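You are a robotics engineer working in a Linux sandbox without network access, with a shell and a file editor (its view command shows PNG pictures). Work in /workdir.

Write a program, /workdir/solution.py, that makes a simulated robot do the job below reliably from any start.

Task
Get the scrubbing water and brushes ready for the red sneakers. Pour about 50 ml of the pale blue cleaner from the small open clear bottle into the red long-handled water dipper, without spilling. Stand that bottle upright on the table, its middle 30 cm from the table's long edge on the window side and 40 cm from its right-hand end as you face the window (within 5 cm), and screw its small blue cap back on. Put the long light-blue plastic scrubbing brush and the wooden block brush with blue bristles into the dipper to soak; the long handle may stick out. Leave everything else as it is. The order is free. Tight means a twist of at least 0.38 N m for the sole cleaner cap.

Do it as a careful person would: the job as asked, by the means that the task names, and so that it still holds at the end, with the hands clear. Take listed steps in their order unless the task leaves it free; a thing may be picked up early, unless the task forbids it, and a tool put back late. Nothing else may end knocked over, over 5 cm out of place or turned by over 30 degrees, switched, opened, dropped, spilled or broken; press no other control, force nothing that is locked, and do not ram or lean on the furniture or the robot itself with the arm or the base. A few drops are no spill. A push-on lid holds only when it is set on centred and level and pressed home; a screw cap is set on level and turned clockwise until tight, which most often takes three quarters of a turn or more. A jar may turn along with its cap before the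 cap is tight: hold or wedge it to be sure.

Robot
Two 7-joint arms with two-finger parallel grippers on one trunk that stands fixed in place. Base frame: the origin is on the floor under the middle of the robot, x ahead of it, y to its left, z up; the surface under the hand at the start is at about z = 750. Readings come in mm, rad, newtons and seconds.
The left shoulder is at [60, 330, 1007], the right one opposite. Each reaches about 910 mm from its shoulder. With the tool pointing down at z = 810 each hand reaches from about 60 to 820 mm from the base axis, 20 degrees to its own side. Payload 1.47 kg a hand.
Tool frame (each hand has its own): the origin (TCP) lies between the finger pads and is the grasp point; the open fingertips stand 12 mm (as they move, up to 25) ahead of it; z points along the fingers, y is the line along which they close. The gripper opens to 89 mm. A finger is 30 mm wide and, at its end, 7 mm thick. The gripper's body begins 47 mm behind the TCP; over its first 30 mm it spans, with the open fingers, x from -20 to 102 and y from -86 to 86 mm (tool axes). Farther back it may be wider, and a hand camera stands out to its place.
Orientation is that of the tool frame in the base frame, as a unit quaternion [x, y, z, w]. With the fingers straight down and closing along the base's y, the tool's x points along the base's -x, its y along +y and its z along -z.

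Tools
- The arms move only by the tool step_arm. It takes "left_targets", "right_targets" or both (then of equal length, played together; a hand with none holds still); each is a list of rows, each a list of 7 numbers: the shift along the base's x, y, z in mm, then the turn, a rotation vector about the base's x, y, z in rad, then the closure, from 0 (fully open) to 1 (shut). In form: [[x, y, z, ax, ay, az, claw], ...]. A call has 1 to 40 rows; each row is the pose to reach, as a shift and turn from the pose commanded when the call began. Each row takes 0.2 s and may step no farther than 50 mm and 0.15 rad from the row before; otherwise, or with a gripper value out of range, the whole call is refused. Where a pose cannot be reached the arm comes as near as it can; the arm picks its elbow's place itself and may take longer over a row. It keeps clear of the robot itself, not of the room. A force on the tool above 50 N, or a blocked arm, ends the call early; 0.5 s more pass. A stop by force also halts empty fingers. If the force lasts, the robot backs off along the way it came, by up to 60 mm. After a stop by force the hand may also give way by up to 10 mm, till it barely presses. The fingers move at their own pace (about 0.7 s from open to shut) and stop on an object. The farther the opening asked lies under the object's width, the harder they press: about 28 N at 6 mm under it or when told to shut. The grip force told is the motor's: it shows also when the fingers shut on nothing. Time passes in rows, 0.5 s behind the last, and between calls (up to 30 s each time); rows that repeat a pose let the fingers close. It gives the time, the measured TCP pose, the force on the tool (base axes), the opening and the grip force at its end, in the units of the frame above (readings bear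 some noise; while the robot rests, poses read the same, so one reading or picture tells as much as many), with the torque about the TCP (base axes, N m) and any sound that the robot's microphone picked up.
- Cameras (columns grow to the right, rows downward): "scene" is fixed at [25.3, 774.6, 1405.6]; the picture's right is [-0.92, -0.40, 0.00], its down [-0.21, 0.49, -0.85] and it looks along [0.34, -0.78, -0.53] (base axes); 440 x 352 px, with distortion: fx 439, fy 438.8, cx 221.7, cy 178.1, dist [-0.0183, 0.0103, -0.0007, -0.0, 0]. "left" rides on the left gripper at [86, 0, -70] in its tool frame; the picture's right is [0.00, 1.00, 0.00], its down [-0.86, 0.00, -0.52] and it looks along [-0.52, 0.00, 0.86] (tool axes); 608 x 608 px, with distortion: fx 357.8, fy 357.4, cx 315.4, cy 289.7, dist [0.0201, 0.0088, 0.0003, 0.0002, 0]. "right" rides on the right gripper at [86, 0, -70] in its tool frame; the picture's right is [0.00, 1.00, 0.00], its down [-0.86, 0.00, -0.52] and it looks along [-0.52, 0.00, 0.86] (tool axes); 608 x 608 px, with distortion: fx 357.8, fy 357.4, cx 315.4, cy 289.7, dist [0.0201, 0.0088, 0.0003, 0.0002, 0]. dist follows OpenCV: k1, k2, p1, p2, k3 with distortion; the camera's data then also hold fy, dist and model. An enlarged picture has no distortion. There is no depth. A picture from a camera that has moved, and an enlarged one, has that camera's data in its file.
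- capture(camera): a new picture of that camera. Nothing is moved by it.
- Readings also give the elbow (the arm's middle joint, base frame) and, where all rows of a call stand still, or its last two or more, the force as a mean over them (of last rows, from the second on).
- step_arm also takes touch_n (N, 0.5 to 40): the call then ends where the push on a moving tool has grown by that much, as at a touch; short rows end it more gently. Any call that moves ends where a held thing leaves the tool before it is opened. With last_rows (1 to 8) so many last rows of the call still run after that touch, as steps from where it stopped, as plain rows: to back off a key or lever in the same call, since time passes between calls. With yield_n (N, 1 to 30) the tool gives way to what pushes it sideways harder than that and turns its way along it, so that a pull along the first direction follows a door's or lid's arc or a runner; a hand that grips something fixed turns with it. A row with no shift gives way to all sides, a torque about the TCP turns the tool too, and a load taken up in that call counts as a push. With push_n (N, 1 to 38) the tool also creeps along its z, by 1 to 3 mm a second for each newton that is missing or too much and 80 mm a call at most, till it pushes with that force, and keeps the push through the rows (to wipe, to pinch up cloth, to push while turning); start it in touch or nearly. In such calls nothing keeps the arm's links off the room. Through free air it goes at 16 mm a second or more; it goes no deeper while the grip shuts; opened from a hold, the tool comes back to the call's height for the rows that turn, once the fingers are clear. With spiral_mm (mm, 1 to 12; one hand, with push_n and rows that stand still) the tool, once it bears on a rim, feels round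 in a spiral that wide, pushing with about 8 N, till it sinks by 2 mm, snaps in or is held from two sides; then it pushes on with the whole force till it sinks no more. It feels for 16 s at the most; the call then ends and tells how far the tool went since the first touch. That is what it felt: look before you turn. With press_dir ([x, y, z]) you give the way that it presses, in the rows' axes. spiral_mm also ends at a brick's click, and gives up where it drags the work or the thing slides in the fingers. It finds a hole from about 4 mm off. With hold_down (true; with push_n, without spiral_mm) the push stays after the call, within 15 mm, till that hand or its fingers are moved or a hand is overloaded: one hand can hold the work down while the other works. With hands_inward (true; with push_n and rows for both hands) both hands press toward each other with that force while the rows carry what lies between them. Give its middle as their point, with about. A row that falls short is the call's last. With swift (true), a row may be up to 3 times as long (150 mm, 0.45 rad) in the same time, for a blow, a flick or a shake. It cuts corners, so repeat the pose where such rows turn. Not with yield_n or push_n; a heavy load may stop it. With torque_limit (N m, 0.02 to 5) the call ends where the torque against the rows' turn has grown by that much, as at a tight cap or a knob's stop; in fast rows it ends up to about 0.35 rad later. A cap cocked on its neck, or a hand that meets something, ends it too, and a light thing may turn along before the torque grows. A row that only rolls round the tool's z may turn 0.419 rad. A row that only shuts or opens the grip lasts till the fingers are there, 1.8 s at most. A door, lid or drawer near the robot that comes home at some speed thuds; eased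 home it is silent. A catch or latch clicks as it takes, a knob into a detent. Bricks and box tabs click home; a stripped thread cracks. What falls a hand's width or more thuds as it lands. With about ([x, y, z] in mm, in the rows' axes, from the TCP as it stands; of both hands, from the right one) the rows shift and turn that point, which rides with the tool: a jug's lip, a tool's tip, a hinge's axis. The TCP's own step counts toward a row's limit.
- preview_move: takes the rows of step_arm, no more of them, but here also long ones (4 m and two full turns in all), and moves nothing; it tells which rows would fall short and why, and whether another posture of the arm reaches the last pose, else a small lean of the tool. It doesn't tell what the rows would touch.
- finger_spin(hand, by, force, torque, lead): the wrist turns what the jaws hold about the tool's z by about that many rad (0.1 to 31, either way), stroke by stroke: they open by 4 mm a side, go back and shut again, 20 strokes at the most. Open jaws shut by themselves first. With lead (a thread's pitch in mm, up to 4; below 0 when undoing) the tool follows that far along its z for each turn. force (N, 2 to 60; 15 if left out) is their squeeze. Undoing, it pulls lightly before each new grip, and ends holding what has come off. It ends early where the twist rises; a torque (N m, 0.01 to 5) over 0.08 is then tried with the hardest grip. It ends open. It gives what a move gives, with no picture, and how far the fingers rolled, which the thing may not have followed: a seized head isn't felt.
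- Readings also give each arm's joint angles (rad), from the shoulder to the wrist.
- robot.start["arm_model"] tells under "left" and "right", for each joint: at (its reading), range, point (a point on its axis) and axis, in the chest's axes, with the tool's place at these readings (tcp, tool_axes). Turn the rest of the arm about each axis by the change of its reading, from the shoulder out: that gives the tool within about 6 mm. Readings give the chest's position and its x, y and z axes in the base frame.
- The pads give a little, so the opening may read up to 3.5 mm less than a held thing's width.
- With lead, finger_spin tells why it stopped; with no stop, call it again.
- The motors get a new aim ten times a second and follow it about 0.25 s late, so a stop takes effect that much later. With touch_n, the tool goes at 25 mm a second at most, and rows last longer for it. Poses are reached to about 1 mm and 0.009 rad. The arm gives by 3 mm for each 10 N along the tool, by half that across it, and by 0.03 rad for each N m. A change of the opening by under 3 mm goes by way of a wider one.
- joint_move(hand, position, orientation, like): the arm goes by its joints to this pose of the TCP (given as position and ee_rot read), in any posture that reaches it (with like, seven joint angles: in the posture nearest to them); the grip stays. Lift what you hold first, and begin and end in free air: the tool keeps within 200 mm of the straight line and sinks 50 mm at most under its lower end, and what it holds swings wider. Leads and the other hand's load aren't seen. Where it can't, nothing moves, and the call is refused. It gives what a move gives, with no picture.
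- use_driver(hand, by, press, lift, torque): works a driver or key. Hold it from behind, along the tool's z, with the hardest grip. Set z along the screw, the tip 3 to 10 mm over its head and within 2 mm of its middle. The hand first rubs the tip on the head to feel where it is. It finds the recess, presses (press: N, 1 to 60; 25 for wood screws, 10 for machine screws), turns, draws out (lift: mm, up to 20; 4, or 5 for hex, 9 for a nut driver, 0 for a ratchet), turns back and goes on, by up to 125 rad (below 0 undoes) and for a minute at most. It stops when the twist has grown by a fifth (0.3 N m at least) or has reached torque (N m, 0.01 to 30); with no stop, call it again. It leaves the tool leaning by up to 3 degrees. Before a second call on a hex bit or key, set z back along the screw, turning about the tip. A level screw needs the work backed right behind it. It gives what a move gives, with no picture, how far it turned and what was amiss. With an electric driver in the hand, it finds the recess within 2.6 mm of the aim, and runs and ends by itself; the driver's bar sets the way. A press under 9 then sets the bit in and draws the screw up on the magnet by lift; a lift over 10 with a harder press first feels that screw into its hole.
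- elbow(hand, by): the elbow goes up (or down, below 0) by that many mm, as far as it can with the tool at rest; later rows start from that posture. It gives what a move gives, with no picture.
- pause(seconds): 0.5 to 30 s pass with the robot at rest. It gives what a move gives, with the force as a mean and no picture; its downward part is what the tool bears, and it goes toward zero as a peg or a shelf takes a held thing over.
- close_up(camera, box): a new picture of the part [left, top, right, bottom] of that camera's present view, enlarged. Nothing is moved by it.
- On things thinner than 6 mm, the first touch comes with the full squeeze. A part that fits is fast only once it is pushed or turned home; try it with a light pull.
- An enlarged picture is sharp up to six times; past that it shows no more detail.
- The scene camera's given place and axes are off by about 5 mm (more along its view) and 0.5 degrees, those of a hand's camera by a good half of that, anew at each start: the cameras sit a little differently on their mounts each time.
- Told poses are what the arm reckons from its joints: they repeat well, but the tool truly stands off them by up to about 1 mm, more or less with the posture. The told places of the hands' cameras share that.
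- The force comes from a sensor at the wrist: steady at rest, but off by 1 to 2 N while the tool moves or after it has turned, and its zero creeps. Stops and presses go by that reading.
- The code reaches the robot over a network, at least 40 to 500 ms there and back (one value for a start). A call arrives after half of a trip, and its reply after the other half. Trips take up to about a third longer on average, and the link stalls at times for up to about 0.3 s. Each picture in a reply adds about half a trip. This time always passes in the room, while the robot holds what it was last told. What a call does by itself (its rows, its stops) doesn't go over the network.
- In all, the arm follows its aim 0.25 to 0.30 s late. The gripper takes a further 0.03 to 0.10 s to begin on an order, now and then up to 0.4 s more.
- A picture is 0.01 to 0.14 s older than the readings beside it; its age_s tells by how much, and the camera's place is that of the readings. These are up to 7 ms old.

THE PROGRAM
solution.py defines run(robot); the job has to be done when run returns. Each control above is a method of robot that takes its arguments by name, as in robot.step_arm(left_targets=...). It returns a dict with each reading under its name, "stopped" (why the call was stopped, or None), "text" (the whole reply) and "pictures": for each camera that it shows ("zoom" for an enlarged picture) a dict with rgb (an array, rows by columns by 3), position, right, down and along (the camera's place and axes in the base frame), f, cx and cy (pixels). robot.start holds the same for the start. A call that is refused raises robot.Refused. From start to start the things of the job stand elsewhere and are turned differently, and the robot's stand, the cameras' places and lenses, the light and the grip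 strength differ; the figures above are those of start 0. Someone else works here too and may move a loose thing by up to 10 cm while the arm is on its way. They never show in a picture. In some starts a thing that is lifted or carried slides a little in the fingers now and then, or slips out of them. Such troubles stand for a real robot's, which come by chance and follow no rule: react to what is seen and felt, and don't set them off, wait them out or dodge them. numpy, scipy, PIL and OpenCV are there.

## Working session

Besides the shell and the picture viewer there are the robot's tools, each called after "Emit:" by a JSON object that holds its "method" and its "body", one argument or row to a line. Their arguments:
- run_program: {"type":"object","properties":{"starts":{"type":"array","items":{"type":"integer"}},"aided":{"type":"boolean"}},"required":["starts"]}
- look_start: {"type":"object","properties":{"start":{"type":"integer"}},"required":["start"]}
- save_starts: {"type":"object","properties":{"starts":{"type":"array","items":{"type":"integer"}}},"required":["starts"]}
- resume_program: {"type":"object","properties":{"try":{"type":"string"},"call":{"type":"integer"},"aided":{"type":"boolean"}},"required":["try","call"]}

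Start 0 reads:
t: 0.0
left_position: [373.0, 118.9, 1169.5]
left_ee_rot: [0.0, 1.0, 0.0, 0.0]
left_ft_force: [0.0, 0.0, 0.0]
left_ft_torque: [0.0, 0.0, 0.0]
left_width: 88.7
left_finger_force: 0.0
left_joint angles: [0.948, -0.295, -0.278, 1.745, -0.08, 1.681, -2.47]
left_elbow: [49.9, 368.0, 1302.0]
right_position: [335.1, -202.9, 1148.0]
right_ee_rot: [0.0, 1.0, 0.0, -0.001]
right_ft_force: [0.0, 0.0, 0.0]
right_ft_torque: [0.0, 0.0, 0.0]
right_width: 88.7
right_finger_force: 0.0
right_joint angles: [1.199, -0.646, -0.469, 2.004, -0.279, 1.726, -2.37]
right_elbow: [32.1, -467.8, 1269.1]
chest position: [0.0, -0.0, 1007.0]
chest axes: [[1.0, -0.0002, 0.0], [0.0002, 1.0, 0.0], [0.0, 0.0, 1.0]]
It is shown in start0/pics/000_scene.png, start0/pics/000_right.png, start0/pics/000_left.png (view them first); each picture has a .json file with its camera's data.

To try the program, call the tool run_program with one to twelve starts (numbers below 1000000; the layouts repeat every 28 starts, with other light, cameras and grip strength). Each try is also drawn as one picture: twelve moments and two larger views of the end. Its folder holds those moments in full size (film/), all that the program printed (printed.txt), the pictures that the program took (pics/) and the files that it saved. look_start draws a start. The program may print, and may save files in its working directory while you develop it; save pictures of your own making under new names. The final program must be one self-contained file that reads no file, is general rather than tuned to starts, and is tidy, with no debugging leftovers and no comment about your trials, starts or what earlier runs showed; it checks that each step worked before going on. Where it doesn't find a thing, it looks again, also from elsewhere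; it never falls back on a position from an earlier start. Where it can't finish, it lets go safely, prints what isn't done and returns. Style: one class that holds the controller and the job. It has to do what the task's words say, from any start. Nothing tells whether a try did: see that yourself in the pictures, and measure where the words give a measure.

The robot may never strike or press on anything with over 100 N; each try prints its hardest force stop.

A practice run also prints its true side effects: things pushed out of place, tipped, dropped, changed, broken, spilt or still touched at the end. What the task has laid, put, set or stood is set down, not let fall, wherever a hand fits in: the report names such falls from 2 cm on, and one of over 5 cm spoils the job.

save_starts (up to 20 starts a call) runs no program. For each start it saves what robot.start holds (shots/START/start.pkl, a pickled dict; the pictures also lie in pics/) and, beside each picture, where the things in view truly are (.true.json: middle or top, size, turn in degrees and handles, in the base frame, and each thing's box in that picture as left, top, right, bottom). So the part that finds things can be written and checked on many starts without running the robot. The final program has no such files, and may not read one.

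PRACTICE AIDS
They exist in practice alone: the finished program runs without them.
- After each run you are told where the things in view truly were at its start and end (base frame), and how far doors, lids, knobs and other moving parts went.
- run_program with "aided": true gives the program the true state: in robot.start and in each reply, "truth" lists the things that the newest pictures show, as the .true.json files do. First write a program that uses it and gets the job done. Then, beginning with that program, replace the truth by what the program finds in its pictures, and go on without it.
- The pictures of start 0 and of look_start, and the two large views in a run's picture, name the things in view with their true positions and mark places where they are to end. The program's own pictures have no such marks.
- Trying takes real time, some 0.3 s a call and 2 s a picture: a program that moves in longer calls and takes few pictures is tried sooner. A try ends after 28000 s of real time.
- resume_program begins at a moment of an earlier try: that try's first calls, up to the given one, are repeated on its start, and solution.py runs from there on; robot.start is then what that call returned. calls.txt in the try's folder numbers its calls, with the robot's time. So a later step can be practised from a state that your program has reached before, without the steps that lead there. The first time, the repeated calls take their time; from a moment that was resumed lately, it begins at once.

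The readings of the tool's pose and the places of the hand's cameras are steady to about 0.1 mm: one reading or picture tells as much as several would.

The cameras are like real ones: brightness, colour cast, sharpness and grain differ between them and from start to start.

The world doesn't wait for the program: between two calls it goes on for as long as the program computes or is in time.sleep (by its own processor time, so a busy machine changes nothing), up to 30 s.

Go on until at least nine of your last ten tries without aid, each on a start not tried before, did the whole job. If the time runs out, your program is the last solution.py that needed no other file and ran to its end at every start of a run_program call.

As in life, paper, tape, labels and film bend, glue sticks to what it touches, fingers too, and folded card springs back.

```bash
cd /workdir && ls -laR . | head -50 && cat start0/pics/*.json
```

```text
.:
total 16
drwxr-xr-x  4 agent agent 4096 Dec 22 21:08 .
drwxr-xr-x 22 root  root  4096 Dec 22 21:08 ..
drwxr-xr-x  2 agent agent 4096 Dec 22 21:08 pics
drwxr-xr-x  3 agent agent 4096 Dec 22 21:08 start0

./pics:
total 8
drwxr-xr-x 2 agent agent 4096 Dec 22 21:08 .
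drwxr-xr-x 4 agent agent 4096 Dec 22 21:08 ..

./start0:
total 12
drwxr-xr-x 3 agent agent 4096 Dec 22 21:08 .
drwxr-xr-x 4 agent agent 4096 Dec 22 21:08 ..
drwxr-xr-x 2 agent agent 4096 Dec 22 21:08 pics

./start0/pics:
total 1356
drwxr-xr-x 2 agent agent   4096 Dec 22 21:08 .
drwxr-xr-x 3 agent agent   4096 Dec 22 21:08 ..
-rw-r--r-- 1 agent agent    272 Jan  1  1970 000_left.json
-rw-r--r-- 1 agent agent 579729 Jan  1  1970 000_left.png
-rw-r--r-- 1 agent agent    270 Jan  1  1970 000_right.json
-rw-r--r-- 1 agent agent 531776 Jan  1  1970 000_right.png
-rw-r--r-- 1 agent agent    273 Jan  1  1970 000_scene.json
-rw-r--r-- 1 agent agent 250462 Jan  1  1970 000_scene.png
{"position": [286.3, 118.8, 1239.4], "right": [0.0006, 1.0, -0.0002], "down": [0.8553, -0.0004, 0.5182], "along": [0.5182, -0.0004, -0.8553], "f": 357.8, "cx": 315.4, "cy": 289.7, "fy": 357.4, "dist": [0.0201, 0.0088, 0.0003, 0.0002, 0], "model": "radial", "age_s": 0.029}{"position": [248.7, -202.6, 1217.6], "right": [-0.0001, 1.0, -0.0012], "down": [0.856, 0.0007, 0.5169], "along": [0.5169, -0.001, -0.856], "f": 357.8, "cx": 315.4, "cy": 289.7, "fy": 357.4, "dist": [0.0201, 0.0088, 0.0003, 0.0002, 0], "model": "radial", "age_s": 0.036}{"position": [25.3, 774.6, 1405.6], "right": [-0.9171, -0.3987, 0.0], "down": [-0.2122, 0.4881, -0.8466], "along": [0.3375, -0.7764, -0.5322], "f": 439.0, "cx": 221.7, "cy": 178.1, "fy": 438.8, "dist": [-0.0183, 0.0103, -0.0007, -0.0, 0], "model": "radial", "age_s": 0.081}
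```

View /workdir/start0/pics/000_scene.png

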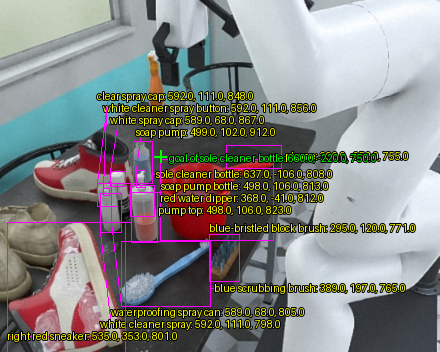

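View /workdir/start0/pics/000_right.png

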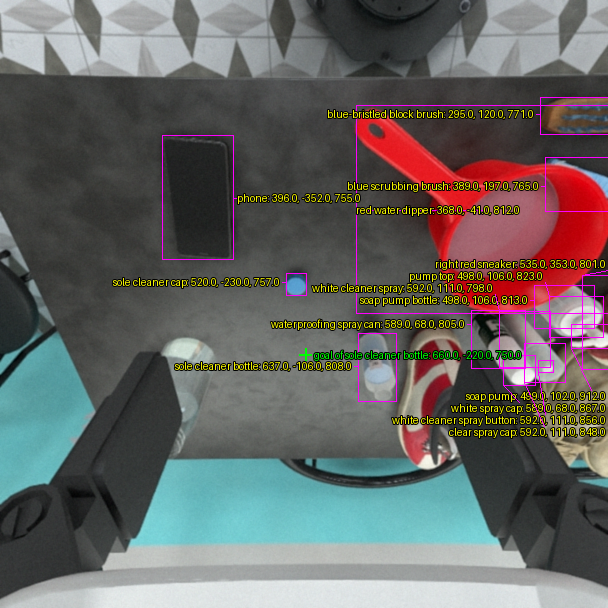

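View /workdir/start0/pics/000_left.png

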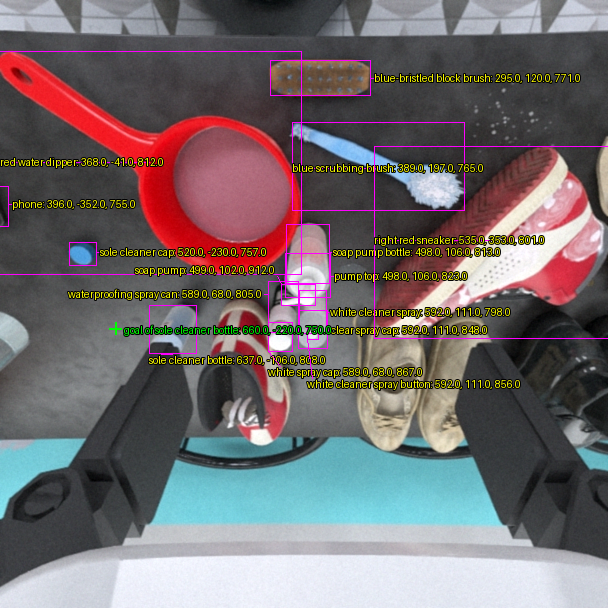

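Emit:
{"method": "save_starts", "body": {
  "starts": [0,1,2,3,4,5,6,7,8,9,10,11,12,13]
}}

```text
shots/0: start.pkl, pics/000_scene.true.json, pics/000_right.true.json, pics/000_left.true.json
shots/1: start.pkl, pics/000_scene.true.json, pics/000_right.true.json, pics/000_left.true.json
shots/2: start.pkl, pics/000_scene.true.json, pics/000_right.true.json, pics/000_left.true.json
shots/3: start.pkl, pics/000_scene.true.json, pics/000_right.true.json, pics/000_left.true.json
shots/4: start.pkl, pics/000_scene.true.json, pics/000_right.true.json, pics/000_left.true.json
shots/5: start.pkl, pics/000_scene.true.json, pics/000_right.true.json, pics/000_left.true.json
shots/6: start.pkl, pics/000_scene.true.json, pics/000_right.true.json, pics/000_left.true.json
shots/7: start.pkl, pics/000_scene.true.json, pics/000_right.true.json, pics/000_left.true.json
shots/8: start.pkl, pics/000_scene.true.json, pics/000_right.true.json, pics/000_left.true.json
shots/9: start.pkl, pics/000_scene.true.json, pics/000_right.true.json, pics/000_left.true.json
shots/10: start.pkl, pics/000_scene.true.json, pics/000_right.true.json, pics/000_left.true.json
shots/11: start.pkl, pics/000_scene.true.json, pics/000_right.true.json, pics/000_left.true.json
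shots/12: start.pkl, pics/000_scene.true.json, pics/000_right.true.json, pics/000_left.true.json
shots/13: start.pkl, pics/000_scene.true.json, pics/000_right.true.json, pics/000_left.true.json
```

```bash
cd /workdir && nproc; free -g; python3 -V; python3 -c "import cv2, scipy, numpy; print(cv2.__version__, scipy.__version__, numpy.__version__)"; pip list 2>/dev/null | head -80
```

```text
2
               total        used        free      shared  buff/cache   available
Mem:               3           0           3           0           0           3
Swap:              0           0           0
Python 3.13.15
4.12.0 1.16.1 2.3.5
```

```bash
cd /workdir && ls -R shots/0; cat shots/0/pics/*.true.json | python3 -c "
import sys
print(sys.stdin.read())"; python3 -c "
import pickle
d=pickle.load(open('shots/0/start.pkl','rb'))
for k,v in d.items():
    if k=='pictures':
        for c,p in v.items(): print(c,{a:(b if a!='rgb' else b.shape) for a,b in p.items()})
    else: print(k,':',v)
"
```

```text
shots/0:
pics
start.pkl

shots/0/pics:
000_left.json
000_left.png
000_left.true.json
000_right.json
000_right.png
000_right.true.json
000_scene.json
000_scene.png
000_scene.true.json
{"time_s": 0.0, "things": [{"name": "sole cleaner bottle", "centre": [637.0, -106.0, 808.0], "size": [44.0, 44.0, 116.0], "yaw": 133.0, "tilt": 0, "foot_top_z": [750.0, 866.0], "box": [149, 305, 196, 353]}, {"name": "red water dipper", "centre": [368.0, -41.0, 812.0], "size": [296.0, 153.0, 124.0], "yaw": -125.0, "tilt": 0, "foot_top_z": [750.0, 874.0], "handles": [[325.0, -103.0, 865.0]], "box": [-3, 51, 301, 274]}, {"name": "right table top", "top": [606.0, -380.0, 750.0], "size": [440.0, 700.0], "yaw": -90.0}, {"name": "blue scrubbing brush", "centre": [389.0, 197.0, 765.0], "size": [235.0, 49.0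, 30.0], "yaw": -111.0, "tilt": 0, "foot_top_z": [750.0, 780.0], "box": [292, 122, 464, 210]}, {"name": "blue-bristled block brush", "centre": [295.0, 120.0, 771.0], "size": [112.0, 34.0, 43.0], "yaw": -90.0, "tilt": 0, "foot_top_z": [750.0, 793.0], "box": [270, 60, 370, 95]}, {"name": "soap pump", "centre": [499.0, 102.0, 912.0], "handles": [[498.0, 106.0, 919.0]], "moves": "slides", "axis": [0.0, 0.0, -1.0], "now": -0.0, "shut_open": [0.0, 10.0], "box": [281, 284, 315, 305]}, {"name": "pump top", "centre": [498.0, 106.0, 823.0], "size": [43.0, 43.0, 134.0], "yaw": -90.0, "tilt": 0, "foot_top_z": [756.0, 890.0], "box": [285, 253, 330, 297]}, {"name": "white spray cap", "centre": [589.0, 68.0, 867.0], "size": [30.0, 30.0, 26.0], "yaw": -102.0, "tilt": 0, "foot_top_z": [855.0, 880.0], "box": [268, 322, 292, 351]}, {"name": "soap pump bottle", "centre": [498.0, 106.0, 813.0], "size": [51.0, 50.0, 126.0], "yaw": -90.0, "tilt": 0, "foot_top_z": [750.0, 876.0], "box": [286, 224, 329, 283]}, {"name": "white cleaner spray button", "centre": [592.0, 111.0, 856.0], "handles": [[592.0, 111.0, 861.0]], "moves": "slides", "axis": [0.0, 0.0, -1.0], "now": -0.0, "shut_open": [0.0, 4.0], "box": [307, 326, 318, 339]}, {"name": "clear spray cap", "centre": [592.0, 111.0, 848.0], "size": [39.0, 39.0, 37.0], "yaw": -90.0, "tilt": 0, "foot_top_z": [829.0, 866.0], "box": [298, 310, 327, 348]}, {"name": "phone", "centre": [396.0, -352.0, 755.0], "size": [78.0, 158.0, 10.0], "yaw": -95.0, "tilt": 0, "foot_top_z": [750.0, 760.0], "box": [-5, 186, 8, 226]}, {"name": "waterproofing spray can", "centre": [589.0, 68.0, 805.0], "size": [37.0, 37.0, 109.0], "yaw": -102.0, "tilt": 0, "foot_top_z": [750.0, 859.0], "box": [268, 281, 298, 332]}, {"name": "sole cleaner cap", "centre": [520.0, -230.0, 757.0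], "size": [30.0, 30.0, 14.0], "yaw": -90.0, "tilt": 0, "foot_top_z": [750.0, 764.0], "box": [69, 242, 96, 265]}, {"name": "white cleaner spray", "centre": [592.0, 111.0, 798.0], "size": [39.0, 39.0, 96.0], "yaw": -90.0, "tilt": 0, "foot_top_z": [750.0, 846.0], "box": [299, 290, 326, 333]}, {"name": "right red sneaker", "centre": [535.0, 353.0, 801.0], "size": [306.0, 112.0, 167.0], "yaw": -41.0, "tilt": 89, "foot_top_z": [729.0, 873.0], "box": [374, 146, 613, 338]}]}{"time_s": 0.0, "things": [{"name": "sole cleaner bottle", "centre": [637.0, -106.0, 808.0], "size": [44.0, 44.0, 116.0], "yaw": 133.0, "tilt": 0, "foot_top_z": [750.0, 866.0], "box": [358, 333, 396, 401]}, {"name": "red water dipper", "centre": [368.0, -41.0, 812.0], "size": [296.0, 153.0, 124.0], "yaw": -125.0, "tilt": 0, "foot_top_z": [750.0, 874.0], "handles": [[325.0, -103.0, 865.0]], "box": [356, 105, 613, 313]}, {"name": "right table top", "top": [606.0, -380.0, 750.0], "size": [440.0, 700.0], "yaw": -90.0}, {"name": "blue scrubbing brush", "centre": [389.0, 197.0, 765.0], "size": [235.0, 49.0, 30.0], "yaw": -111.0, "tilt": 0, "foot_top_z": [750.0, 780.0], "box": [545, 157, 637, 211]}, {"name": "blue-bristled block brush", "centre": [295.0, 120.0, 771.0], "size": [112.0, 34.0, 43.0], "yaw": -90.0, "tilt": 0, "foot_top_z": [750.0, 793.0], "box": [540, 97, 639, 134]}, {"name": "soap pump", "centre": [499.0, 102.0, 912.0], "handles": [[498.0, 106.0, 919.0]], "moves": "slides", "axis": [0.0, 0.0, -1.0], "now": -0.0, "shut_open": [0.0, 10.0], "box": [571, 324, 611, 348]}, {"name": "pump top", "centre": [498.0, 106.0, 823.0], "size": [43.0, 43.0, 134.0], "yaw": -90.0, "tilt": 0, "foot_top_z": [756.0, 890.0], "box": [549, 296, 603, 337]}, {"name": "white spray cap", "centre": [589.0, 68.0, 867.0], "size": [30.0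, 30.0, 26.0], "yaw": -102.0, "tilt": 0, "foot_top_z": [855.0, 880.0], "box": [503, 355, 535, 385]}, {"name": "soap pump bottle", "centre": [498.0, 106.0, 813.0], "size": [51.0, 50.0, 126.0], "yaw": -90.0, "tilt": 0, "foot_top_z": [750.0, 876.0], "box": [534, 285, 594, 328]}, {"name": "white cleaner spray button", "centre": [592.0, 111.0, 856.0], "handles": [[592.0, 111.0, 861.0]], "moves": "slides", "axis": [0.0, 0.0, -1.0], "now": -0.0, "shut_open": [0.0, 4.0], "box": [538, 360, 553, 372]}, {"name": "clear spray cap", "centre": [592.0, 111.0, 848.0], "size": [39.0, 39.0, 37.0], "yaw": -90.0, "tilt": 0, "foot_top_z": [829.0, 866.0], "box": [524, 343, 565, 382]}, {"name": "phone", "centre": [396.0, -352.0, 755.0], "size": [78.0, 158.0, 10.0], "yaw": -95.0, "tilt": 0, "foot_top_z": [750.0, 760.0], "box": [162, 135, 233, 259]}, {"name": "waterproofing spray can", "centre": [589.0, 68.0, 805.0], "size": [37.0, 37.0, 109.0], "yaw": -102.0, "tilt": 0, "foot_top_z": [750.0, 859.0], "box": [471, 310, 525, 368]}, {"name": "sole cleaner cap", "centre": [520.0, -230.0, 757.0], "size": [30.0, 30.0, 14.0], "yaw": -90.0, "tilt": 0, "foot_top_z": [750.0, 764.0], "box": [286, 273, 306, 295]}, {"name": "white cleaner spray", "centre": [592.0, 111.0, 798.0], "size": [39.0, 39.0, 96.0], "yaw": -90.0, "tilt": 0, "foot_top_z": [750.0, 846.0], "box": [499, 311, 550, 367]}, {"name": "right red sneaker", "centre": [535.0, 353.0, 801.0], "size": [306.0, 112.0, 167.0], "yaw": -41.0, "tilt": 89, "foot_top_z": [729.0, 873.0], "box": [582, 275, 636, 369]}]}{"time_s": 0.0, "things": [{"name": "sole cleaner bottle", "centre": [637.0, -106.0, 808.0], "size": [44.0, 44.0, 116.0], "yaw": 133.0, "tilt": 0, "foot_top_z": [750.0, 866.0], "box": [133, 141, 152, 183]}, {"name": "red water dipper", "centre":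 [368.0, -41.0, 812.0], "size": [296.0, 153.0, 124.0], "yaw": -125.0, "tilt": 0, "foot_top_z": [750.0, 874.0], "handles": [[325.0, -103.0, 865.0]], "box": [160, 159, 273, 240]}, {"name": "right table top", "top": [606.0, -380.0, 750.0], "size": [440.0, 700.0], "yaw": -90.0}, {"name": "blue scrubbing brush", "centre": [389.0, 197.0, 765.0], "size": [235.0, 49.0, 30.0], "yaw": -111.0, "tilt": 0, "foot_top_z": [750.0, 780.0], "box": [121, 241, 210, 306]}, {"name": "blue-bristled block brush", "centre": [295.0, 120.0, 771.0], "size": [112.0, 34.0, 43.0], "yaw": -90.0, "tilt": 0, "foot_top_z": [750.0, 793.0], "box": [209, 234, 239, 281]}, {"name": "soap pump", "centre": [499.0, 102.0, 912.0], "handles": [[498.0, 106.0, 919.0]], "moves": "slides", "axis": [0.0, 0.0, -1.0], "now": -0.0, "shut_open": [0.0, 10.0], "box": [136, 170, 145, 187]}, {"name": "pump top", "centre": [498.0, 106.0, 823.0], "size": [43.0, 43.0, 134.0], "yaw": -90.0, "tilt": 0, "foot_top_z": [756.0, 890.0], "box": [130, 185, 154, 216]}, {"name": "white spray cap", "centre": [589.0, 68.0, 867.0], "size": [30.0, 30.0, 26.0], "yaw": -102.0, "tilt": 0, "foot_top_z": [855.0, 880.0], "box": [110, 171, 125, 186]}, {"name": "soap pump bottle", "centre": [498.0, 106.0, 813.0], "size": [51.0, 50.0, 126.0], "yaw": -90.0, "tilt": 0, "foot_top_z": [750.0, 876.0], "box": [131, 192, 157, 242]}, {"name": "white cleaner spray button", "centre": [592.0, 111.0, 856.0], "handles": [[592.0, 111.0, 861.0]], "moves": "slides", "axis": [0.0, 0.0, -1.0], "now": -0.0, "shut_open": [0.0, 4.0], "box": [103, 188, 109, 195]}, {"name": "clear spray cap", "centre": [592.0, 111.0, 848.0], "size": [39.0, 39.0, 37.0], "yaw": -90.0, "tilt": 0, "foot_top_z": [829.0, 866.0], "box": [97, 183, 117, 206]}, {"name": "phone", "centre": [396.0, -352.0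, 755.0], "size": [78.0, 158.0, 10.0], "yaw": -95.0, "tilt": 0, "foot_top_z": [750.0, 760.0], "box": [226, 145, 281, 168]}, {"name": "waterproofing spray can", "centre": [589.0, 68.0, 805.0], "size": [37.0, 37.0, 109.0], "yaw": -102.0, "tilt": 0, "foot_top_z": [750.0, 859.0], "box": [111, 183, 131, 222]}, {"name": "sole cleaner cap", "centre": [520.0, -230.0, 757.0], "size": [30.0, 30.0, 14.0], "yaw": -90.0, "tilt": 0, "foot_top_z": [750.0, 764.0]}, {"name": "white cleaner spray", "centre": [592.0, 111.0, 798.0], "size": [39.0, 39.0, 96.0], "yaw": -90.0, "tilt": 0, "foot_top_z": [750.0, 846.0], "box": [100, 193, 121, 232]}, {"name": "right red sneaker", "centre": [535.0, 353.0, 801.0], "size": [306.0, 112.0, 167.0], "yaw": -41.0, "tilt": 89, "foot_top_z": [729.0, 873.0], "box": [7, 222, 125, 356]}]}
stopped : None
text : t: 0.0
left_position: [373.0, 118.9, 1169.5]
left_ee_rot: [0.0, 1.0, 0.0, 0.0]
left_ft_force: [0.0, 0.0, 0.0]
left_ft_torque: [0.0, 0.0, 0.0]
left_width: 88.7
left_finger_force: 0.0
left_joint angles: [0.948, -0.295, -0.278, 1.745, -0.08, 1.681, -2.47]
left_elbow: [49.9, 368.0, 1302.0]
right_position: [335.1, -202.9, 1148.0]
right_ee_rot: [0.0, 1.0, 0.0, -0.001]
right_ft_force: [0.0, 0.0, 0.0]
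right_ft_torque: [0.0, 0.0, 0.0]
right_width: 88.7
right_finger_force: 0.0
right_joint angles: [1.199, -0.646, -0.469, 2.004, -0.279, 1.726, -2.37]
right_elbow: [32.1, -467.8, 1269.1]
chest position: [0.0, -0.0, 1007.0]
chest axes: [[1.0, -0.0002, 0.0], [0.0002, 1.0, 0.0], [0.0, 0.0, 1.0]]
t : 0.0
left_position : [373.0, 118.9, 1169.5]
left_ee_rot : [0.0, 1.0, 0.0, 0.0]
left_ft_force : [0.0, 0.0, 0.0]
left_ft_torque : [0.0, 0.0, 0.0]
left_width : 88.7
left_finger_force : 0.0
left_joint angles : [0.948, -0.295, -0.278, 1.745, -0.08, 1.681, -2.47]
left_elbow : [49.9, 368.0, 1302.0]
right_position : [335.1, -202.9, 1148.0]
right_ee_rot : [0.0, 1.0, 0.0, -0.001]
right_ft_force : [0.0, 0.0, 0.0]
right_ft_torque : [0.0, 0.0, 0.0]
right_width : 88.7
right_finger_force : 0.0
right_joint angles : [1.199, -0.646, -0.469, 2.004, -0.279, 1.726, -2.37]
right_elbow : [32.1, -467.8, 1269.1]
chest position : [0.0, -0.0, 1007.0]
chest axes : [[1.0, -0.0002, 0.0], [0.0002, 1.0, 0.0], [0.0, 0.0, 1.0]]
scene {'position': array([  25.3,  774.6, 1405.6]), 'right': array([-0.9171, -0.3987,  0.    ]), 'down': array([-0.2122,  0.4881, -0.8466]), 'along': array([ 0.3375, -0.7764, -0.5322]), 'f': 439.0, 'cx': 221.7, 'cy': 178.1, 'fy': 438.8, 'dist': array([-0.0183,  0.0103, -0.0007, -0.    ,  0.    ]), 'model': 'radial', 'age_s': 0.081, 'rgb': (352, 440, 3)}
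right {'position': array([ 248.7, -202.6, 1217.6]), 'right': array([-1.0e-04,  1.0e+00, -1.2e-03]), 'down': array([8.560e-01, 7.000e-04, 5.169e-01]), 'along': array([ 0.5169, -0.001 , -0.856 ]), 'f': 357.8, 'cx': 315.4, 'cy': 289.7, 'fy': 357.4, 'dist': array([0.0201, 0.0088, 0.0003, 0.0002, 0.    ]), 'model': 'radial', 'age_s': 0.036, 'rgb': (608, 608, 3)}
left {'position': array([ 286.3,  118.8, 1239.4]), 'right': array([ 6.e-04,  1.e+00, -2.e-04]), 'down': array([ 8.553e-01, -4.000e-04,  5.182e-01]), 'along': array([ 5.182e-01, -4.000e-04, -8.553e-01]), 'f': 357.8, 'cx': 315.4, 'cy': 289.7, 'fy': 357.4, 'dist': array([0.0201, 0.0088, 0.0003, 0.0002, 0.    ]), 'model': 'radial', 'age_s': 0.029, 'rgb': (608, 608, 3)}
arm_model : {'left': {'at': [0.94824, -0.29548, -0.27786, 1.7455, -0.08081, 1.6804, -2.46894], 'range': [[-3.05433, 3.05433], [-2.02458, 2.05949], [-3.05433, 3.05433], [-0.05236, 3.15905], [-3.05433, 3.05433], [-1.65806, 3.10669], [-3.05433, 3.05433]], 'point': [[60.0, 330.0, 0.0], [60.0, 330.0, 0.0], [10.3, 399.3, 280.3], [50.1, 368.5, 295.0], [313.6, 166.4, 409.2], [313.6, 166.4, 409.2], [373.1, 119.0, 312.2]], 'axis': [[0.0, 0.0, -1.0], [0.8124, 0.5831, 0.0], [0.1698, -0.2365, -0.9567], [0.6282, 0.7739, -0.0799], [-0.7772, 0.6196, -0.1094], [0.6233, 0.782, 0.0003], [-0.0002, -0.0002, 1.0]], 'slides': [False, False, False, False, False, False, False], 'tcp': [373.1, 119.1, 162.5], 'tool_axes': [[-1.0, 0.0004, -0.0002], [0.0004, 1.0, 0.0002], [0.0002, 0.0002, -1.0]]}, 'right': {'at': [1.19974, -0.64664, -0.46897, 2.00416, -0.2789, 1.72543, -2.36981], 'range': [[-3.05433, 3.05433], [-2.02458, 2.05949], [-3.05433, 3.05433], [-0.05236, 3.15905], [-3.05433, 3.05433], [-1.65806, 3.10669], [-3.05433, 3.05433]], 'point': [[60.0, -330.0, 0.0], [60.0, -330.0, 0.0],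 [-4.0, -494.5, 233.9], [31.7, -468.3, 262.1], [281.0, -255.5, 388.0], [281.0, -255.5, 388.0], [335.4, -202.6, 290.9]], 'axis': [[0.0, 0.0, 1.0], [-0.9319, 0.3626, 0.0], [-0.2185, -0.5614, 0.7982], [-0.7005, 0.6597, 0.2723], [0.7084, 0.6892, 0.1526], [-0.6974, 0.7167, 0.0002], [-0.0011, -0.0009, -1.0]], 'slides': [False, False, False, False, False, False, False], 'tcp': [335.2, -202.7, 141.1], 'tool_axes': [[-1.0, 0.0001, 0.0011], [0.0001, 1.0, -0.0009], [-0.0011, -0.0009, -1.0]]}}
```

Emit:
{"method": "save_starts", "body": {
  "starts": [14,15,16,17,18,19,20,21,22,23,24,25,26,27]
}}

```text
shots/14: start.pkl, pics/000_scene.true.json, pics/000_right.true.json, pics/000_left.true.json
shots/15: start.pkl, pics/000_scene.true.json, pics/000_right.true.json, pics/000_left.true.json
shots/16: start.pkl, pics/000_scene.true.json, pics/000_right.true.json, pics/000_left.true.json
shots/17: start.pkl, pics/000_scene.true.json, pics/000_right.true.json, pics/000_left.true.json
shots/18: start.pkl, pics/000_scene.true.json, pics/000_right.true.json, pics/000_left.true.json
shots/19: start.pkl, pics/000_scene.true.json, pics/000_right.true.json, pics/000_left.true.json
shots/20: start.pkl, pics/000_scene.true.json, pics/000_right.true.json, pics/000_left.true.json
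shots/21: start.pkl, pics/000_scene.true.json, pics/000_right.true.json, pics/000_left.true.json
shots/22: start.pkl, pics/000_scene.true.json, pics/000_right.true.json, pics/000_left.true.json
shots/23: start.pkl, pics/000_scene.true.json, pics/000_right.true.json, pics/000_left.true.json
shots/24: start.pkl, pics/000_scene.true.json, pics/000_right.true.json, pics/000_left.true.json
shots/25: start.pkl, pics/000_scene.true.json, pics/000_right.true.json, pics/000_left.true.json
shots/26: start.pkl, pics/000_scene.true.json, pics/000_right.true.json, pics/000_left.true.json
shots/27: start.pkl, pics/000_scene.true.json, pics/000_right.true.json, pics/000_left.true.json
```

```bash
cd /workdir && mkdir -p dev && cat > dev/util.py <<'E'
import json, pickle, numpy as np, glob, os
def truth(s):
    T={}
    for c in ('scene','left','right'):
        for t in json.load(open(f'/workdir/shots/{s}/pics/000_{c}.true.json'))['things']:
            T.setdefault(t['name'],dict(t)).setdefault('cams',[]).append(c)
    return T
def start(s): return pickle.load(open(f'/workdir/shots/{s}/start.pkl','rb'))
E
cd dev; python3 -c "
from util import *
for s in range(14):
    T=truth(s); d=start(s)
    print('---',s,d['left_position'],d['right_position'],d['chest position'],d['chest axes'][0],d['pictures']['scene']['position'])
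    for n in ['sole cleaner bottle','sole cleaner cap','red water dipper','blue scrubbing brush','blue-bristled block brush','right table top','phone','soap pump bottle','waterproofing spray can','right red sneaker']:
        t=T.get(n)
        print('   ',n, None if t is None else (t.get('centre',t.get('top')),t['size'],t['yaw'],t.get('tilt'),t.get('handles')))
"
```

```text
--- 0 [373.0, 118.9, 1169.5] [335.1, -202.9, 1148.0] [0.0, -0.0, 1007.0] [1.0, -0.0002, 0.0] [  25.3  774.6 1405.6]
    sole cleaner bottle ([637.0, -106.0, 808.0], [44.0, 44.0, 116.0], 133.0, 0, None)
    sole cleaner cap ([520.0, -230.0, 757.0], [30.0, 30.0, 14.0], -90.0, 0, None)
    red water dipper ([368.0, -41.0, 812.0], [296.0, 153.0, 124.0], -125.0, 0, [[325.0, -103.0, 865.0]])
    blue scrubbing brush ([389.0, 197.0, 765.0], [235.0, 49.0, 30.0], -111.0, 0, None)
    blue-bristled block brush ([295.0, 120.0, 771.0], [112.0, 34.0, 43.0], -90.0, 0, None)
    right table top ([606.0, -380.0, 750.0], [440.0, 700.0], -90.0, None, None)
    phone ([396.0, -352.0, 755.0], [78.0, 158.0, 10.0], -95.0, 0, None)
    soap pump bottle ([498.0, 106.0, 813.0], [51.0, 50.0, 126.0], -90.0, 0, None)
    waterproofing spray can ([589.0, 68.0, 805.0], [37.0, 37.0, 109.0], -102.0, 0, None)
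    right red sneaker ([535.0, 353.0, 801.0], [306.0, 112.0, 167.0], -41.0, 89, None)
--- 1 [375.2, 111.6, 1116.5] [347.1, -181.3, 1174.6] [0.1, 0.1, 1007.0] [1.0, -0.0002, 0.0] [ 723.4  872.9 1365.2]
    sole cleaner bottle ([509.0, -139.0, 808.0], [44.0, 44.0, 116.0], 142.0, 0, None)
    sole cleaner cap ([470.0, -230.0, 757.0], [30.0, 30.0, 14.0], -90.0, 0, None)
    red water dipper ([318.0, -41.0, 812.0], [296.0, 153.0, 124.0], -125.0, 0, [[275.0, -103.0, 865.0]])
    blue scrubbing brush ([339.0, 197.0, 765.0], [235.0, 49.0, 30.0], -111.0, 0, None)
    blue-bristled block brush ([245.0, 120.0, 771.0], [112.0, 34.0, 43.0], -90.0, 0, None)
    right table top ([556.0, -380.0, 750.0], [440.0, 700.0], -90.0, None, None)
    phone None
    soap pump bottle ([448.0, 106.0, 813.0], [51.0, 50.0, 126.0], -90.0, 0, None)
    waterproofing spray can ([539.0, 68.0, 805.0], [37.0, 37.0, 109.0], -102.0, 0, None)
    right red sneaker ([485.0, 353.0, 801.0], [306.0, 112.0, 167.0], -41.0, 89, None)
--- 2 [347.7, 180.4, 1211.2] [372.0, -122.4, 1192.1] [0.1, -0.1, 1007.1] [1.0, 0.0, 0.0] [ 131.2 1300.4 1328.9]
    sole cleaner bottle ([640.0, -82.0, 808.0], [44.0, 44.0, 116.0], 104.0, 0, None)
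    sole cleaner cap None
    red water dipper ([368.0, 9.0, 812.0], [296.0, 153.0, 124.0], -125.0, 0, [[325.0, -53.0, 865.0]])
    blue scrubbing brush ([389.0, 247.0, 765.0], [235.0, 49.0, 30.0], -111.0, 0, None)
    blue-bristled block brush ([295.0, 170.0, 771.0], [112.0, 34.0, 43.0], -90.0, 0, None)
    right table top ([606.0, -330.0, 750.0], [440.0, 700.0], -90.0, None, None)
    phone None
    soap pump bottle ([498.0, 156.0, 813.0], [51.0, 50.0, 126.0], -90.0, 0, None)
    waterproofing spray can None
    right red sneaker None
--- 3 [365.5, 141.4, 1166.2] [359.2, -155.8, 1123.5] [-0.1, -0.2, 1006.7] [1.0, -0.0002, 0.0] [ 222.4  993.  1146.7]
    sole cleaner bottle ([570.0, -102.0, 808.0], [44.0, 44.0, 116.0], 153.0, 0, None)
    sole cleaner cap ([470.0, -180.0, 757.0], [30.0, 30.0, 14.0], -90.0, 0, None)
    red water dipper ([318.0, 9.0, 812.0], [296.0, 153.0, 124.0], -125.0, 0, [[275.0, -53.0, 865.0]])
    blue scrubbing brush ([339.0, 247.0, 765.0], [235.0, 49.0, 30.0], -111.0, 0, None)
    blue-bristled block brush ([245.0, 170.0, 771.0], [112.0, 34.0, 43.0], -90.0, 0, None)
    right table top ([556.0, -330.0, 750.0], [440.0, 700.0], -90.0, None, None)
    phone ([346.0, -302.0, 755.0], [78.0, 158.0, 10.0], -95.0, 0, None)
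    soap pump bottle ([448.0, 156.0, 813.0], [51.0, 50.0, 126.0], -90.0, 0, None)
    waterproofing spray can ([539.0, 118.0, 805.0], [37.0, 37.0, 109.0], -102.0, 0, None)
    right red sneaker ([485.0, 403.0, 801.0], [306.0, 112.0, 167.0], -41.0, 89, None)
--- 4 [370.6, 127.0, 1161.2] [374.9, -113.0, 1190.8] [0.2, 0.1, 1007.0] [1.0, -0.0002, 0.0] [  70.5  902.4 1286.1]
    sole cleaner bottle ([638.0, -64.0, 808.0], [44.0, 44.0, 116.0], -115.0, 0, None)
    sole cleaner cap None
    red water dipper ([368.0, 9.0, 812.0], [296.0, 153.0, 124.0], -125.0, 0, [[325.0, -53.0, 865.0]])
    blue scrubbing brush ([389.0, 247.0, 765.0], [235.0, 49.0, 30.0], -111.0, 0, None)
    blue-bristled block brush ([295.0, 170.0, 771.0], [112.0, 34.0, 43.0], -90.0, 0, None)
    right table top ([606.0, -330.0, 750.0], [440.0, 700.0], -90.0, None, None)
    phone None
    soap pump bottle ([498.0, 156.0, 813.0], [51.0, 50.0, 126.0], -90.0, 0, None)
    waterproofing spray can ([589.0, 118.0, 805.0], [37.0, 37.0, 109.0], -102.0, 0, None)
    right red sneaker None
--- 5 [346.0, 185.0, 1130.7] [358.3, -158.6, 1167.4] [-0.0, 0.0, 1007.0] [1.0, -0.0002, 0.0] [ -27.6 1253.9 1249.7]
    sole cleaner bottle ([632.0, -69.0, 808.0], [44.0, 44.0, 116.0], 128.0, 0, None)
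    sole cleaner cap ([520.0, -180.0, 757.0], [30.0, 30.0, 14.0], -90.0, 0, None)
    red water dipper ([368.0, 9.0, 812.0], [296.0, 153.0, 124.0], -125.0, 0, [[325.0, -53.0, 865.0]])
    blue scrubbing brush ([389.0, 247.0, 765.0], [235.0, 49.0, 30.0], -111.0, 0, None)
    blue-bristled block brush ([295.0, 170.0, 771.0], [112.0, 34.0, 43.0], -90.0, 0, None)
    right table top ([606.0, -330.0, 750.0], [440.0, 700.0], -90.0, None, None)
    phone ([396.0, -302.0, 755.0], [78.0, 158.0, 10.0], -95.0, 0, None)
    soap pump bottle ([498.0, 156.0, 813.0], [51.0, 50.0, 126.0], -90.0, 0, None)
    waterproofing spray can ([589.0, 118.0, 805.0], [37.0, 37.0, 109.0], -102.0, 0, None)
    right red sneaker ([535.0, 403.0, 801.0], [306.0, 112.0, 167.0], -41.0, 89, None)
--- 6 [383.8, 78.9, 1131.0] [323.5, -221.3, 1169.4] [0.1, -0.1, 1007.0] [1.0, -0.0002, 0.0] [  76.9  767.1 1406.1]
    sole cleaner bottle ([571.0, -190.0, 808.0], [44.0, 44.0, 116.0], 136.0, 0, None)
    sole cleaner cap ([470.0, -280.0, 757.0], [30.0, 30.0, 14.0], -90.0, 0, None)
    red water dipper ([318.0, -91.0, 812.0], [296.0, 153.0, 124.0], -125.0, 0, [[275.0, -153.0, 865.0]])
    blue scrubbing brush ([339.0, 147.0, 765.0], [235.0, 49.0, 30.0], -111.0, 0, None)
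    blue-bristled block brush ([245.0, 70.0, 771.0], [112.0, 34.0, 43.0], -90.0, 0, None)
    right table top ([556.0, -430.0, 750.0], [440.0, 700.0], -90.0, None, None)
    phone None
    soap pump bottle ([448.0, 56.0, 813.0], [51.0, 50.0, 126.0], -90.0, 0, None)
    waterproofing spray can ([539.0, 18.0, 805.0], [37.0, 37.0, 109.0], -102.0, 0, None)
    right red sneaker ([485.0, 303.0, 801.0], [306.0, 112.0, 167.0], -41.0, 89, None)
--- 7 [390.4, 29.7, 1082.6] [327.3, -215.1, 1186.1] [0.0, 0.2, 1007.0] [1.0, 0.0, 0.0] [ 345.8  840.2 1403.5]
    sole cleaner bottle ([553.0, -195.0, 808.0], [44.0, 44.0, 116.0], -138.0, 0, None)
    sole cleaner cap None
    red water dipper ([318.0, -91.0, 812.0], [296.0, 153.0, 124.0], -125.0, 0, [[275.0, -153.0, 865.0]])
    blue scrubbing brush ([339.0, 147.0, 765.0], [235.0, 49.0, 30.0], -111.0, 0, None)
    blue-bristled block brush ([245.0, 70.0, 771.0], [112.0, 34.0, 43.0], -90.0, 0, None)
    right table top ([556.0, -430.0, 750.0], [440.0, 700.0], -90.0, None, None)
    phone None
    soap pump bottle ([448.0, 56.0, 813.0], [51.0, 50.0, 126.0], -90.0, 0, None)
    waterproofing spray can ([539.0, 18.0, 805.0], [37.0, 37.0, 109.0], -102.0, 0, None)
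    right red sneaker ([485.0, 304.0, 801.0], [306.0, 112.0, 167.0], -41.0, 89, None)
--- 8 [390.4, 29.9, 1083.0] [323.7, -220.3, 1163.3] [-0.0, -0.0, 1007.0] [1.0, -0.0002, 0.0] [ 393.1 1222.3 1360.1]
    sole cleaner bottle ([541.0, -196.0, 808.0], [44.0, 44.0, 116.0], 49.0, 0, None)
    sole cleaner cap None
    red water dipper ([318.0, -91.0, 812.0], [296.0, 153.0, 124.0], -125.0, 0, [[275.0, -153.0, 865.0]])
    blue scrubbing brush ([339.0, 147.0, 765.0], [235.0, 49.0, 30.0], -111.0, 0, None)
    blue-bristled block brush ([245.0, 70.0, 771.0], [112.0, 34.0, 43.0], -90.0, 0, None)
    right table top ([556.0, -430.0, 750.0], [440.0, 700.0], -90.0, None, None)
    phone None
    soap pump bottle ([448.0, 56.0, 813.0], [51.0, 50.0, 126.0], -90.0, 0, None)
    waterproofing spray can ([539.0, 18.0, 805.0], [37.0, 37.0, 109.0], -102.0, 0, None)
    right red sneaker ([485.0, 303.0, 801.0], [306.0, 112.0, 167.0], -41.0, 89, None)
--- 9 [375.2, 112.0, 1178.4] [337.3, -198.6, 1121.9] [0.1, 0.1, 1007.0] [1.0, -0.0002, 0.0] [ 366.2  924.4 1296.4]
    sole cleaner bottle ([555.0, -139.0, 808.0], [44.0, 44.0, 116.0], -14.0, 0, None)
    sole cleaner cap ([520.0, -230.0, 757.0], [30.0, 30.0, 14.0], -90.0, 0, None)
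    red water dipper ([368.0, -41.0, 812.0], [296.0, 153.0, 124.0], -125.0, 0, [[325.0, -103.0, 865.0]])
    blue scrubbing brush ([389.0, 197.0, 765.0], [235.0, 49.0, 30.0], -111.0, 0, None)
    blue-bristled block brush ([295.0, 120.0, 771.0], [112.0, 34.0, 43.0], -90.0, 0, None)
    right table top ([606.0, -380.0, 750.0], [440.0, 700.0], -90.0, None, None)
    phone ([396.0, -352.0, 755.0], [78.0, 158.0, 10.0], -95.0, 0, None)
    soap pump bottle ([498.0, 106.0, 813.0], [51.0, 50.0, 126.0], -90.0, 0, None)
    waterproofing spray can ([589.0, 68.0, 805.0], [37.0, 37.0, 109.0], -102.0, 0, None)
    right red sneaker None
--- 10 [357.0, 160.9, 1109.0] [360.9, -152.2, 1123.1] [0.2, -0.0, 1007.1] [1.0, -0.0002, 0.0] [ -63.7  836.7 1280.6]
    sole cleaner bottle ([631.0, -59.0, 808.0], [44.0, 44.0, 116.0], 18.0, 0, None)
    sole cleaner cap ([470.0, -180.0, 757.0], [30.0, 30.0, 14.0], -90.0, 0, None)
    red water dipper ([318.0, 9.0, 812.0], [296.0, 153.0, 124.0], -125.0, 0, [[275.0, -53.0, 865.0]])
    blue scrubbing brush ([339.0, 247.0, 765.0], [235.0, 49.0, 30.0], -111.0, 0, None)
    blue-bristled block brush ([245.0, 170.0, 771.0], [112.0, 34.0, 43.0], -90.0, 0, None)
    right table top ([556.0, -330.0, 750.0], [440.0, 700.0], -90.0, None, None)
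    phone ([346.0, -302.0, 755.0], [78.0, 158.0, 10.0], -95.0, 0, None)
    soap pump bottle ([448.0, 156.0, 813.0], [51.0, 50.0, 126.0], -90.0, 0, None)
    waterproofing spray can ([539.0, 118.0, 805.0], [37.0, 37.0, 109.0], -102.0, 0, None)
    right red sneaker ([485.0, 403.0, 801.0], [306.0, 112.0, 167.0], -41.0, 89, None)
--- 11 [374.7, 113.1, 1145.3] [337.1, -198.9, 1124.7] [0.1, -0.0, 1007.0] [1.0, -0.0002, 0.0] [ 174.1  875.1 1140.6]
    sole cleaner bottle ([600.0, -159.0, 808.0], [44.0, 44.0, 116.0], -110.0, 0, None)
    sole cleaner cap ([470.0, -280.0, 757.0], [30.0, 30.0, 14.0], -90.0, 0, None)
    red water dipper ([318.0, -91.0, 812.0], [296.0, 153.0, 124.0], -125.0, 0, [[275.0, -153.0, 865.0]])
    blue scrubbing brush ([339.0, 147.0, 765.0], [235.0, 49.0, 30.0], -111.0, 0, None)
    blue-bristled block brush ([245.0, 70.0, 771.0], [112.0, 34.0, 43.0], -90.0, 0, None)
    right table top ([556.0, -430.0, 750.0], [440.0, 700.0], -90.0, None, None)
    phone ([346.0, -402.0, 755.0], [78.0, 158.0, 10.0], -95.0, 0, None)
    soap pump bottle ([448.0, 56.0, 813.0], [51.0, 50.0, 126.0], -90.0, 0, None)
    waterproofing spray can ([539.0, 18.0, 805.0], [37.0, 37.0, 109.0], -102.0, 0, None)
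    right red sneaker ([485.0, 303.0, 801.0], [306.0, 112.0, 167.0], -41.0, 89, None)
--- 12 [386.3, 64.7, 1108.2] [329.5, -211.3, 1160.2] [-0.2, 0.2, 1007.1] [1.0, -0.0002, 0.0] [ 332.2  888.3 1205.4]
    sole cleaner bottle ([612.0, -181.0, 808.0], [44.0, 44.0, 116.0], 24.0, 0, None)
    sole cleaner cap ([520.0, -280.0, 757.0], [30.0, 30.0, 14.0], -90.0, 0, None)
    red water dipper ([368.0, -91.0, 812.0], [296.0, 153.0, 124.0], -125.0, 0, [[325.0, -153.0, 865.0]])
    blue scrubbing brush ([389.0, 147.0, 765.0], [235.0, 49.0, 30.0], -111.0, 0, None)
    blue-bristled block brush ([295.0, 70.0, 771.0], [112.0, 34.0, 43.0], -90.0, 0, None)
    right table top ([606.0, -430.0, 750.0], [440.0, 700.0], -90.0, None, None)
    phone None
    soap pump bottle ([498.0, 56.0, 813.0], [51.0, 50.0, 126.0], -90.0, 0, None)
    waterproofing spray can ([589.0, 18.0, 805.0], [37.0, 37.0, 109.0], -102.0, 0, None)
    right red sneaker ([535.0, 303.0, 801.0], [306.0, 112.0, 167.0], -41.0, 89, None)
--- 13 [414.3, 206.9, 1125.8] [366.0, -139.0, 1194.4] [-0.0, -0.1, 1007.1] [1.0, -0.0002, 0.0] [  53.4  924.4 1261.1]
    sole cleaner bottle ([628.0, -89.0, 808.0], [44.0, 44.0, 116.0], 2.0, 0, None)
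    sole cleaner cap None
    red water dipper ([318.0, 9.0, 812.0], [296.0, 153.0, 124.0], -125.0, 0, [[275.0, -53.0, 865.0]])
    blue scrubbing brush ([339.0, 247.0, 765.0], [235.0, 49.0, 30.0], -111.0, 0, None)
    blue-bristled block brush ([245.0, 170.0, 771.0], [112.0, 34.0, 43.0], -90.0, 0, None)
    right table top ([556.0, -330.0, 750.0], [440.0, 700.0], -90.0, None, None)
    phone None
    soap pump bottle ([448.0, 156.0, 813.0], [51.0, 50.0, 126.0], -90.0, 0, None)
    waterproofing spray can ([539.0, 118.0, 805.0], [37.0, 37.0, 109.0], -102.0, 0, None)
    right red sneaker ([485.0, 403.0, 801.0], [306.0, 112.0, 167.0], -41.0, 89, None)
```

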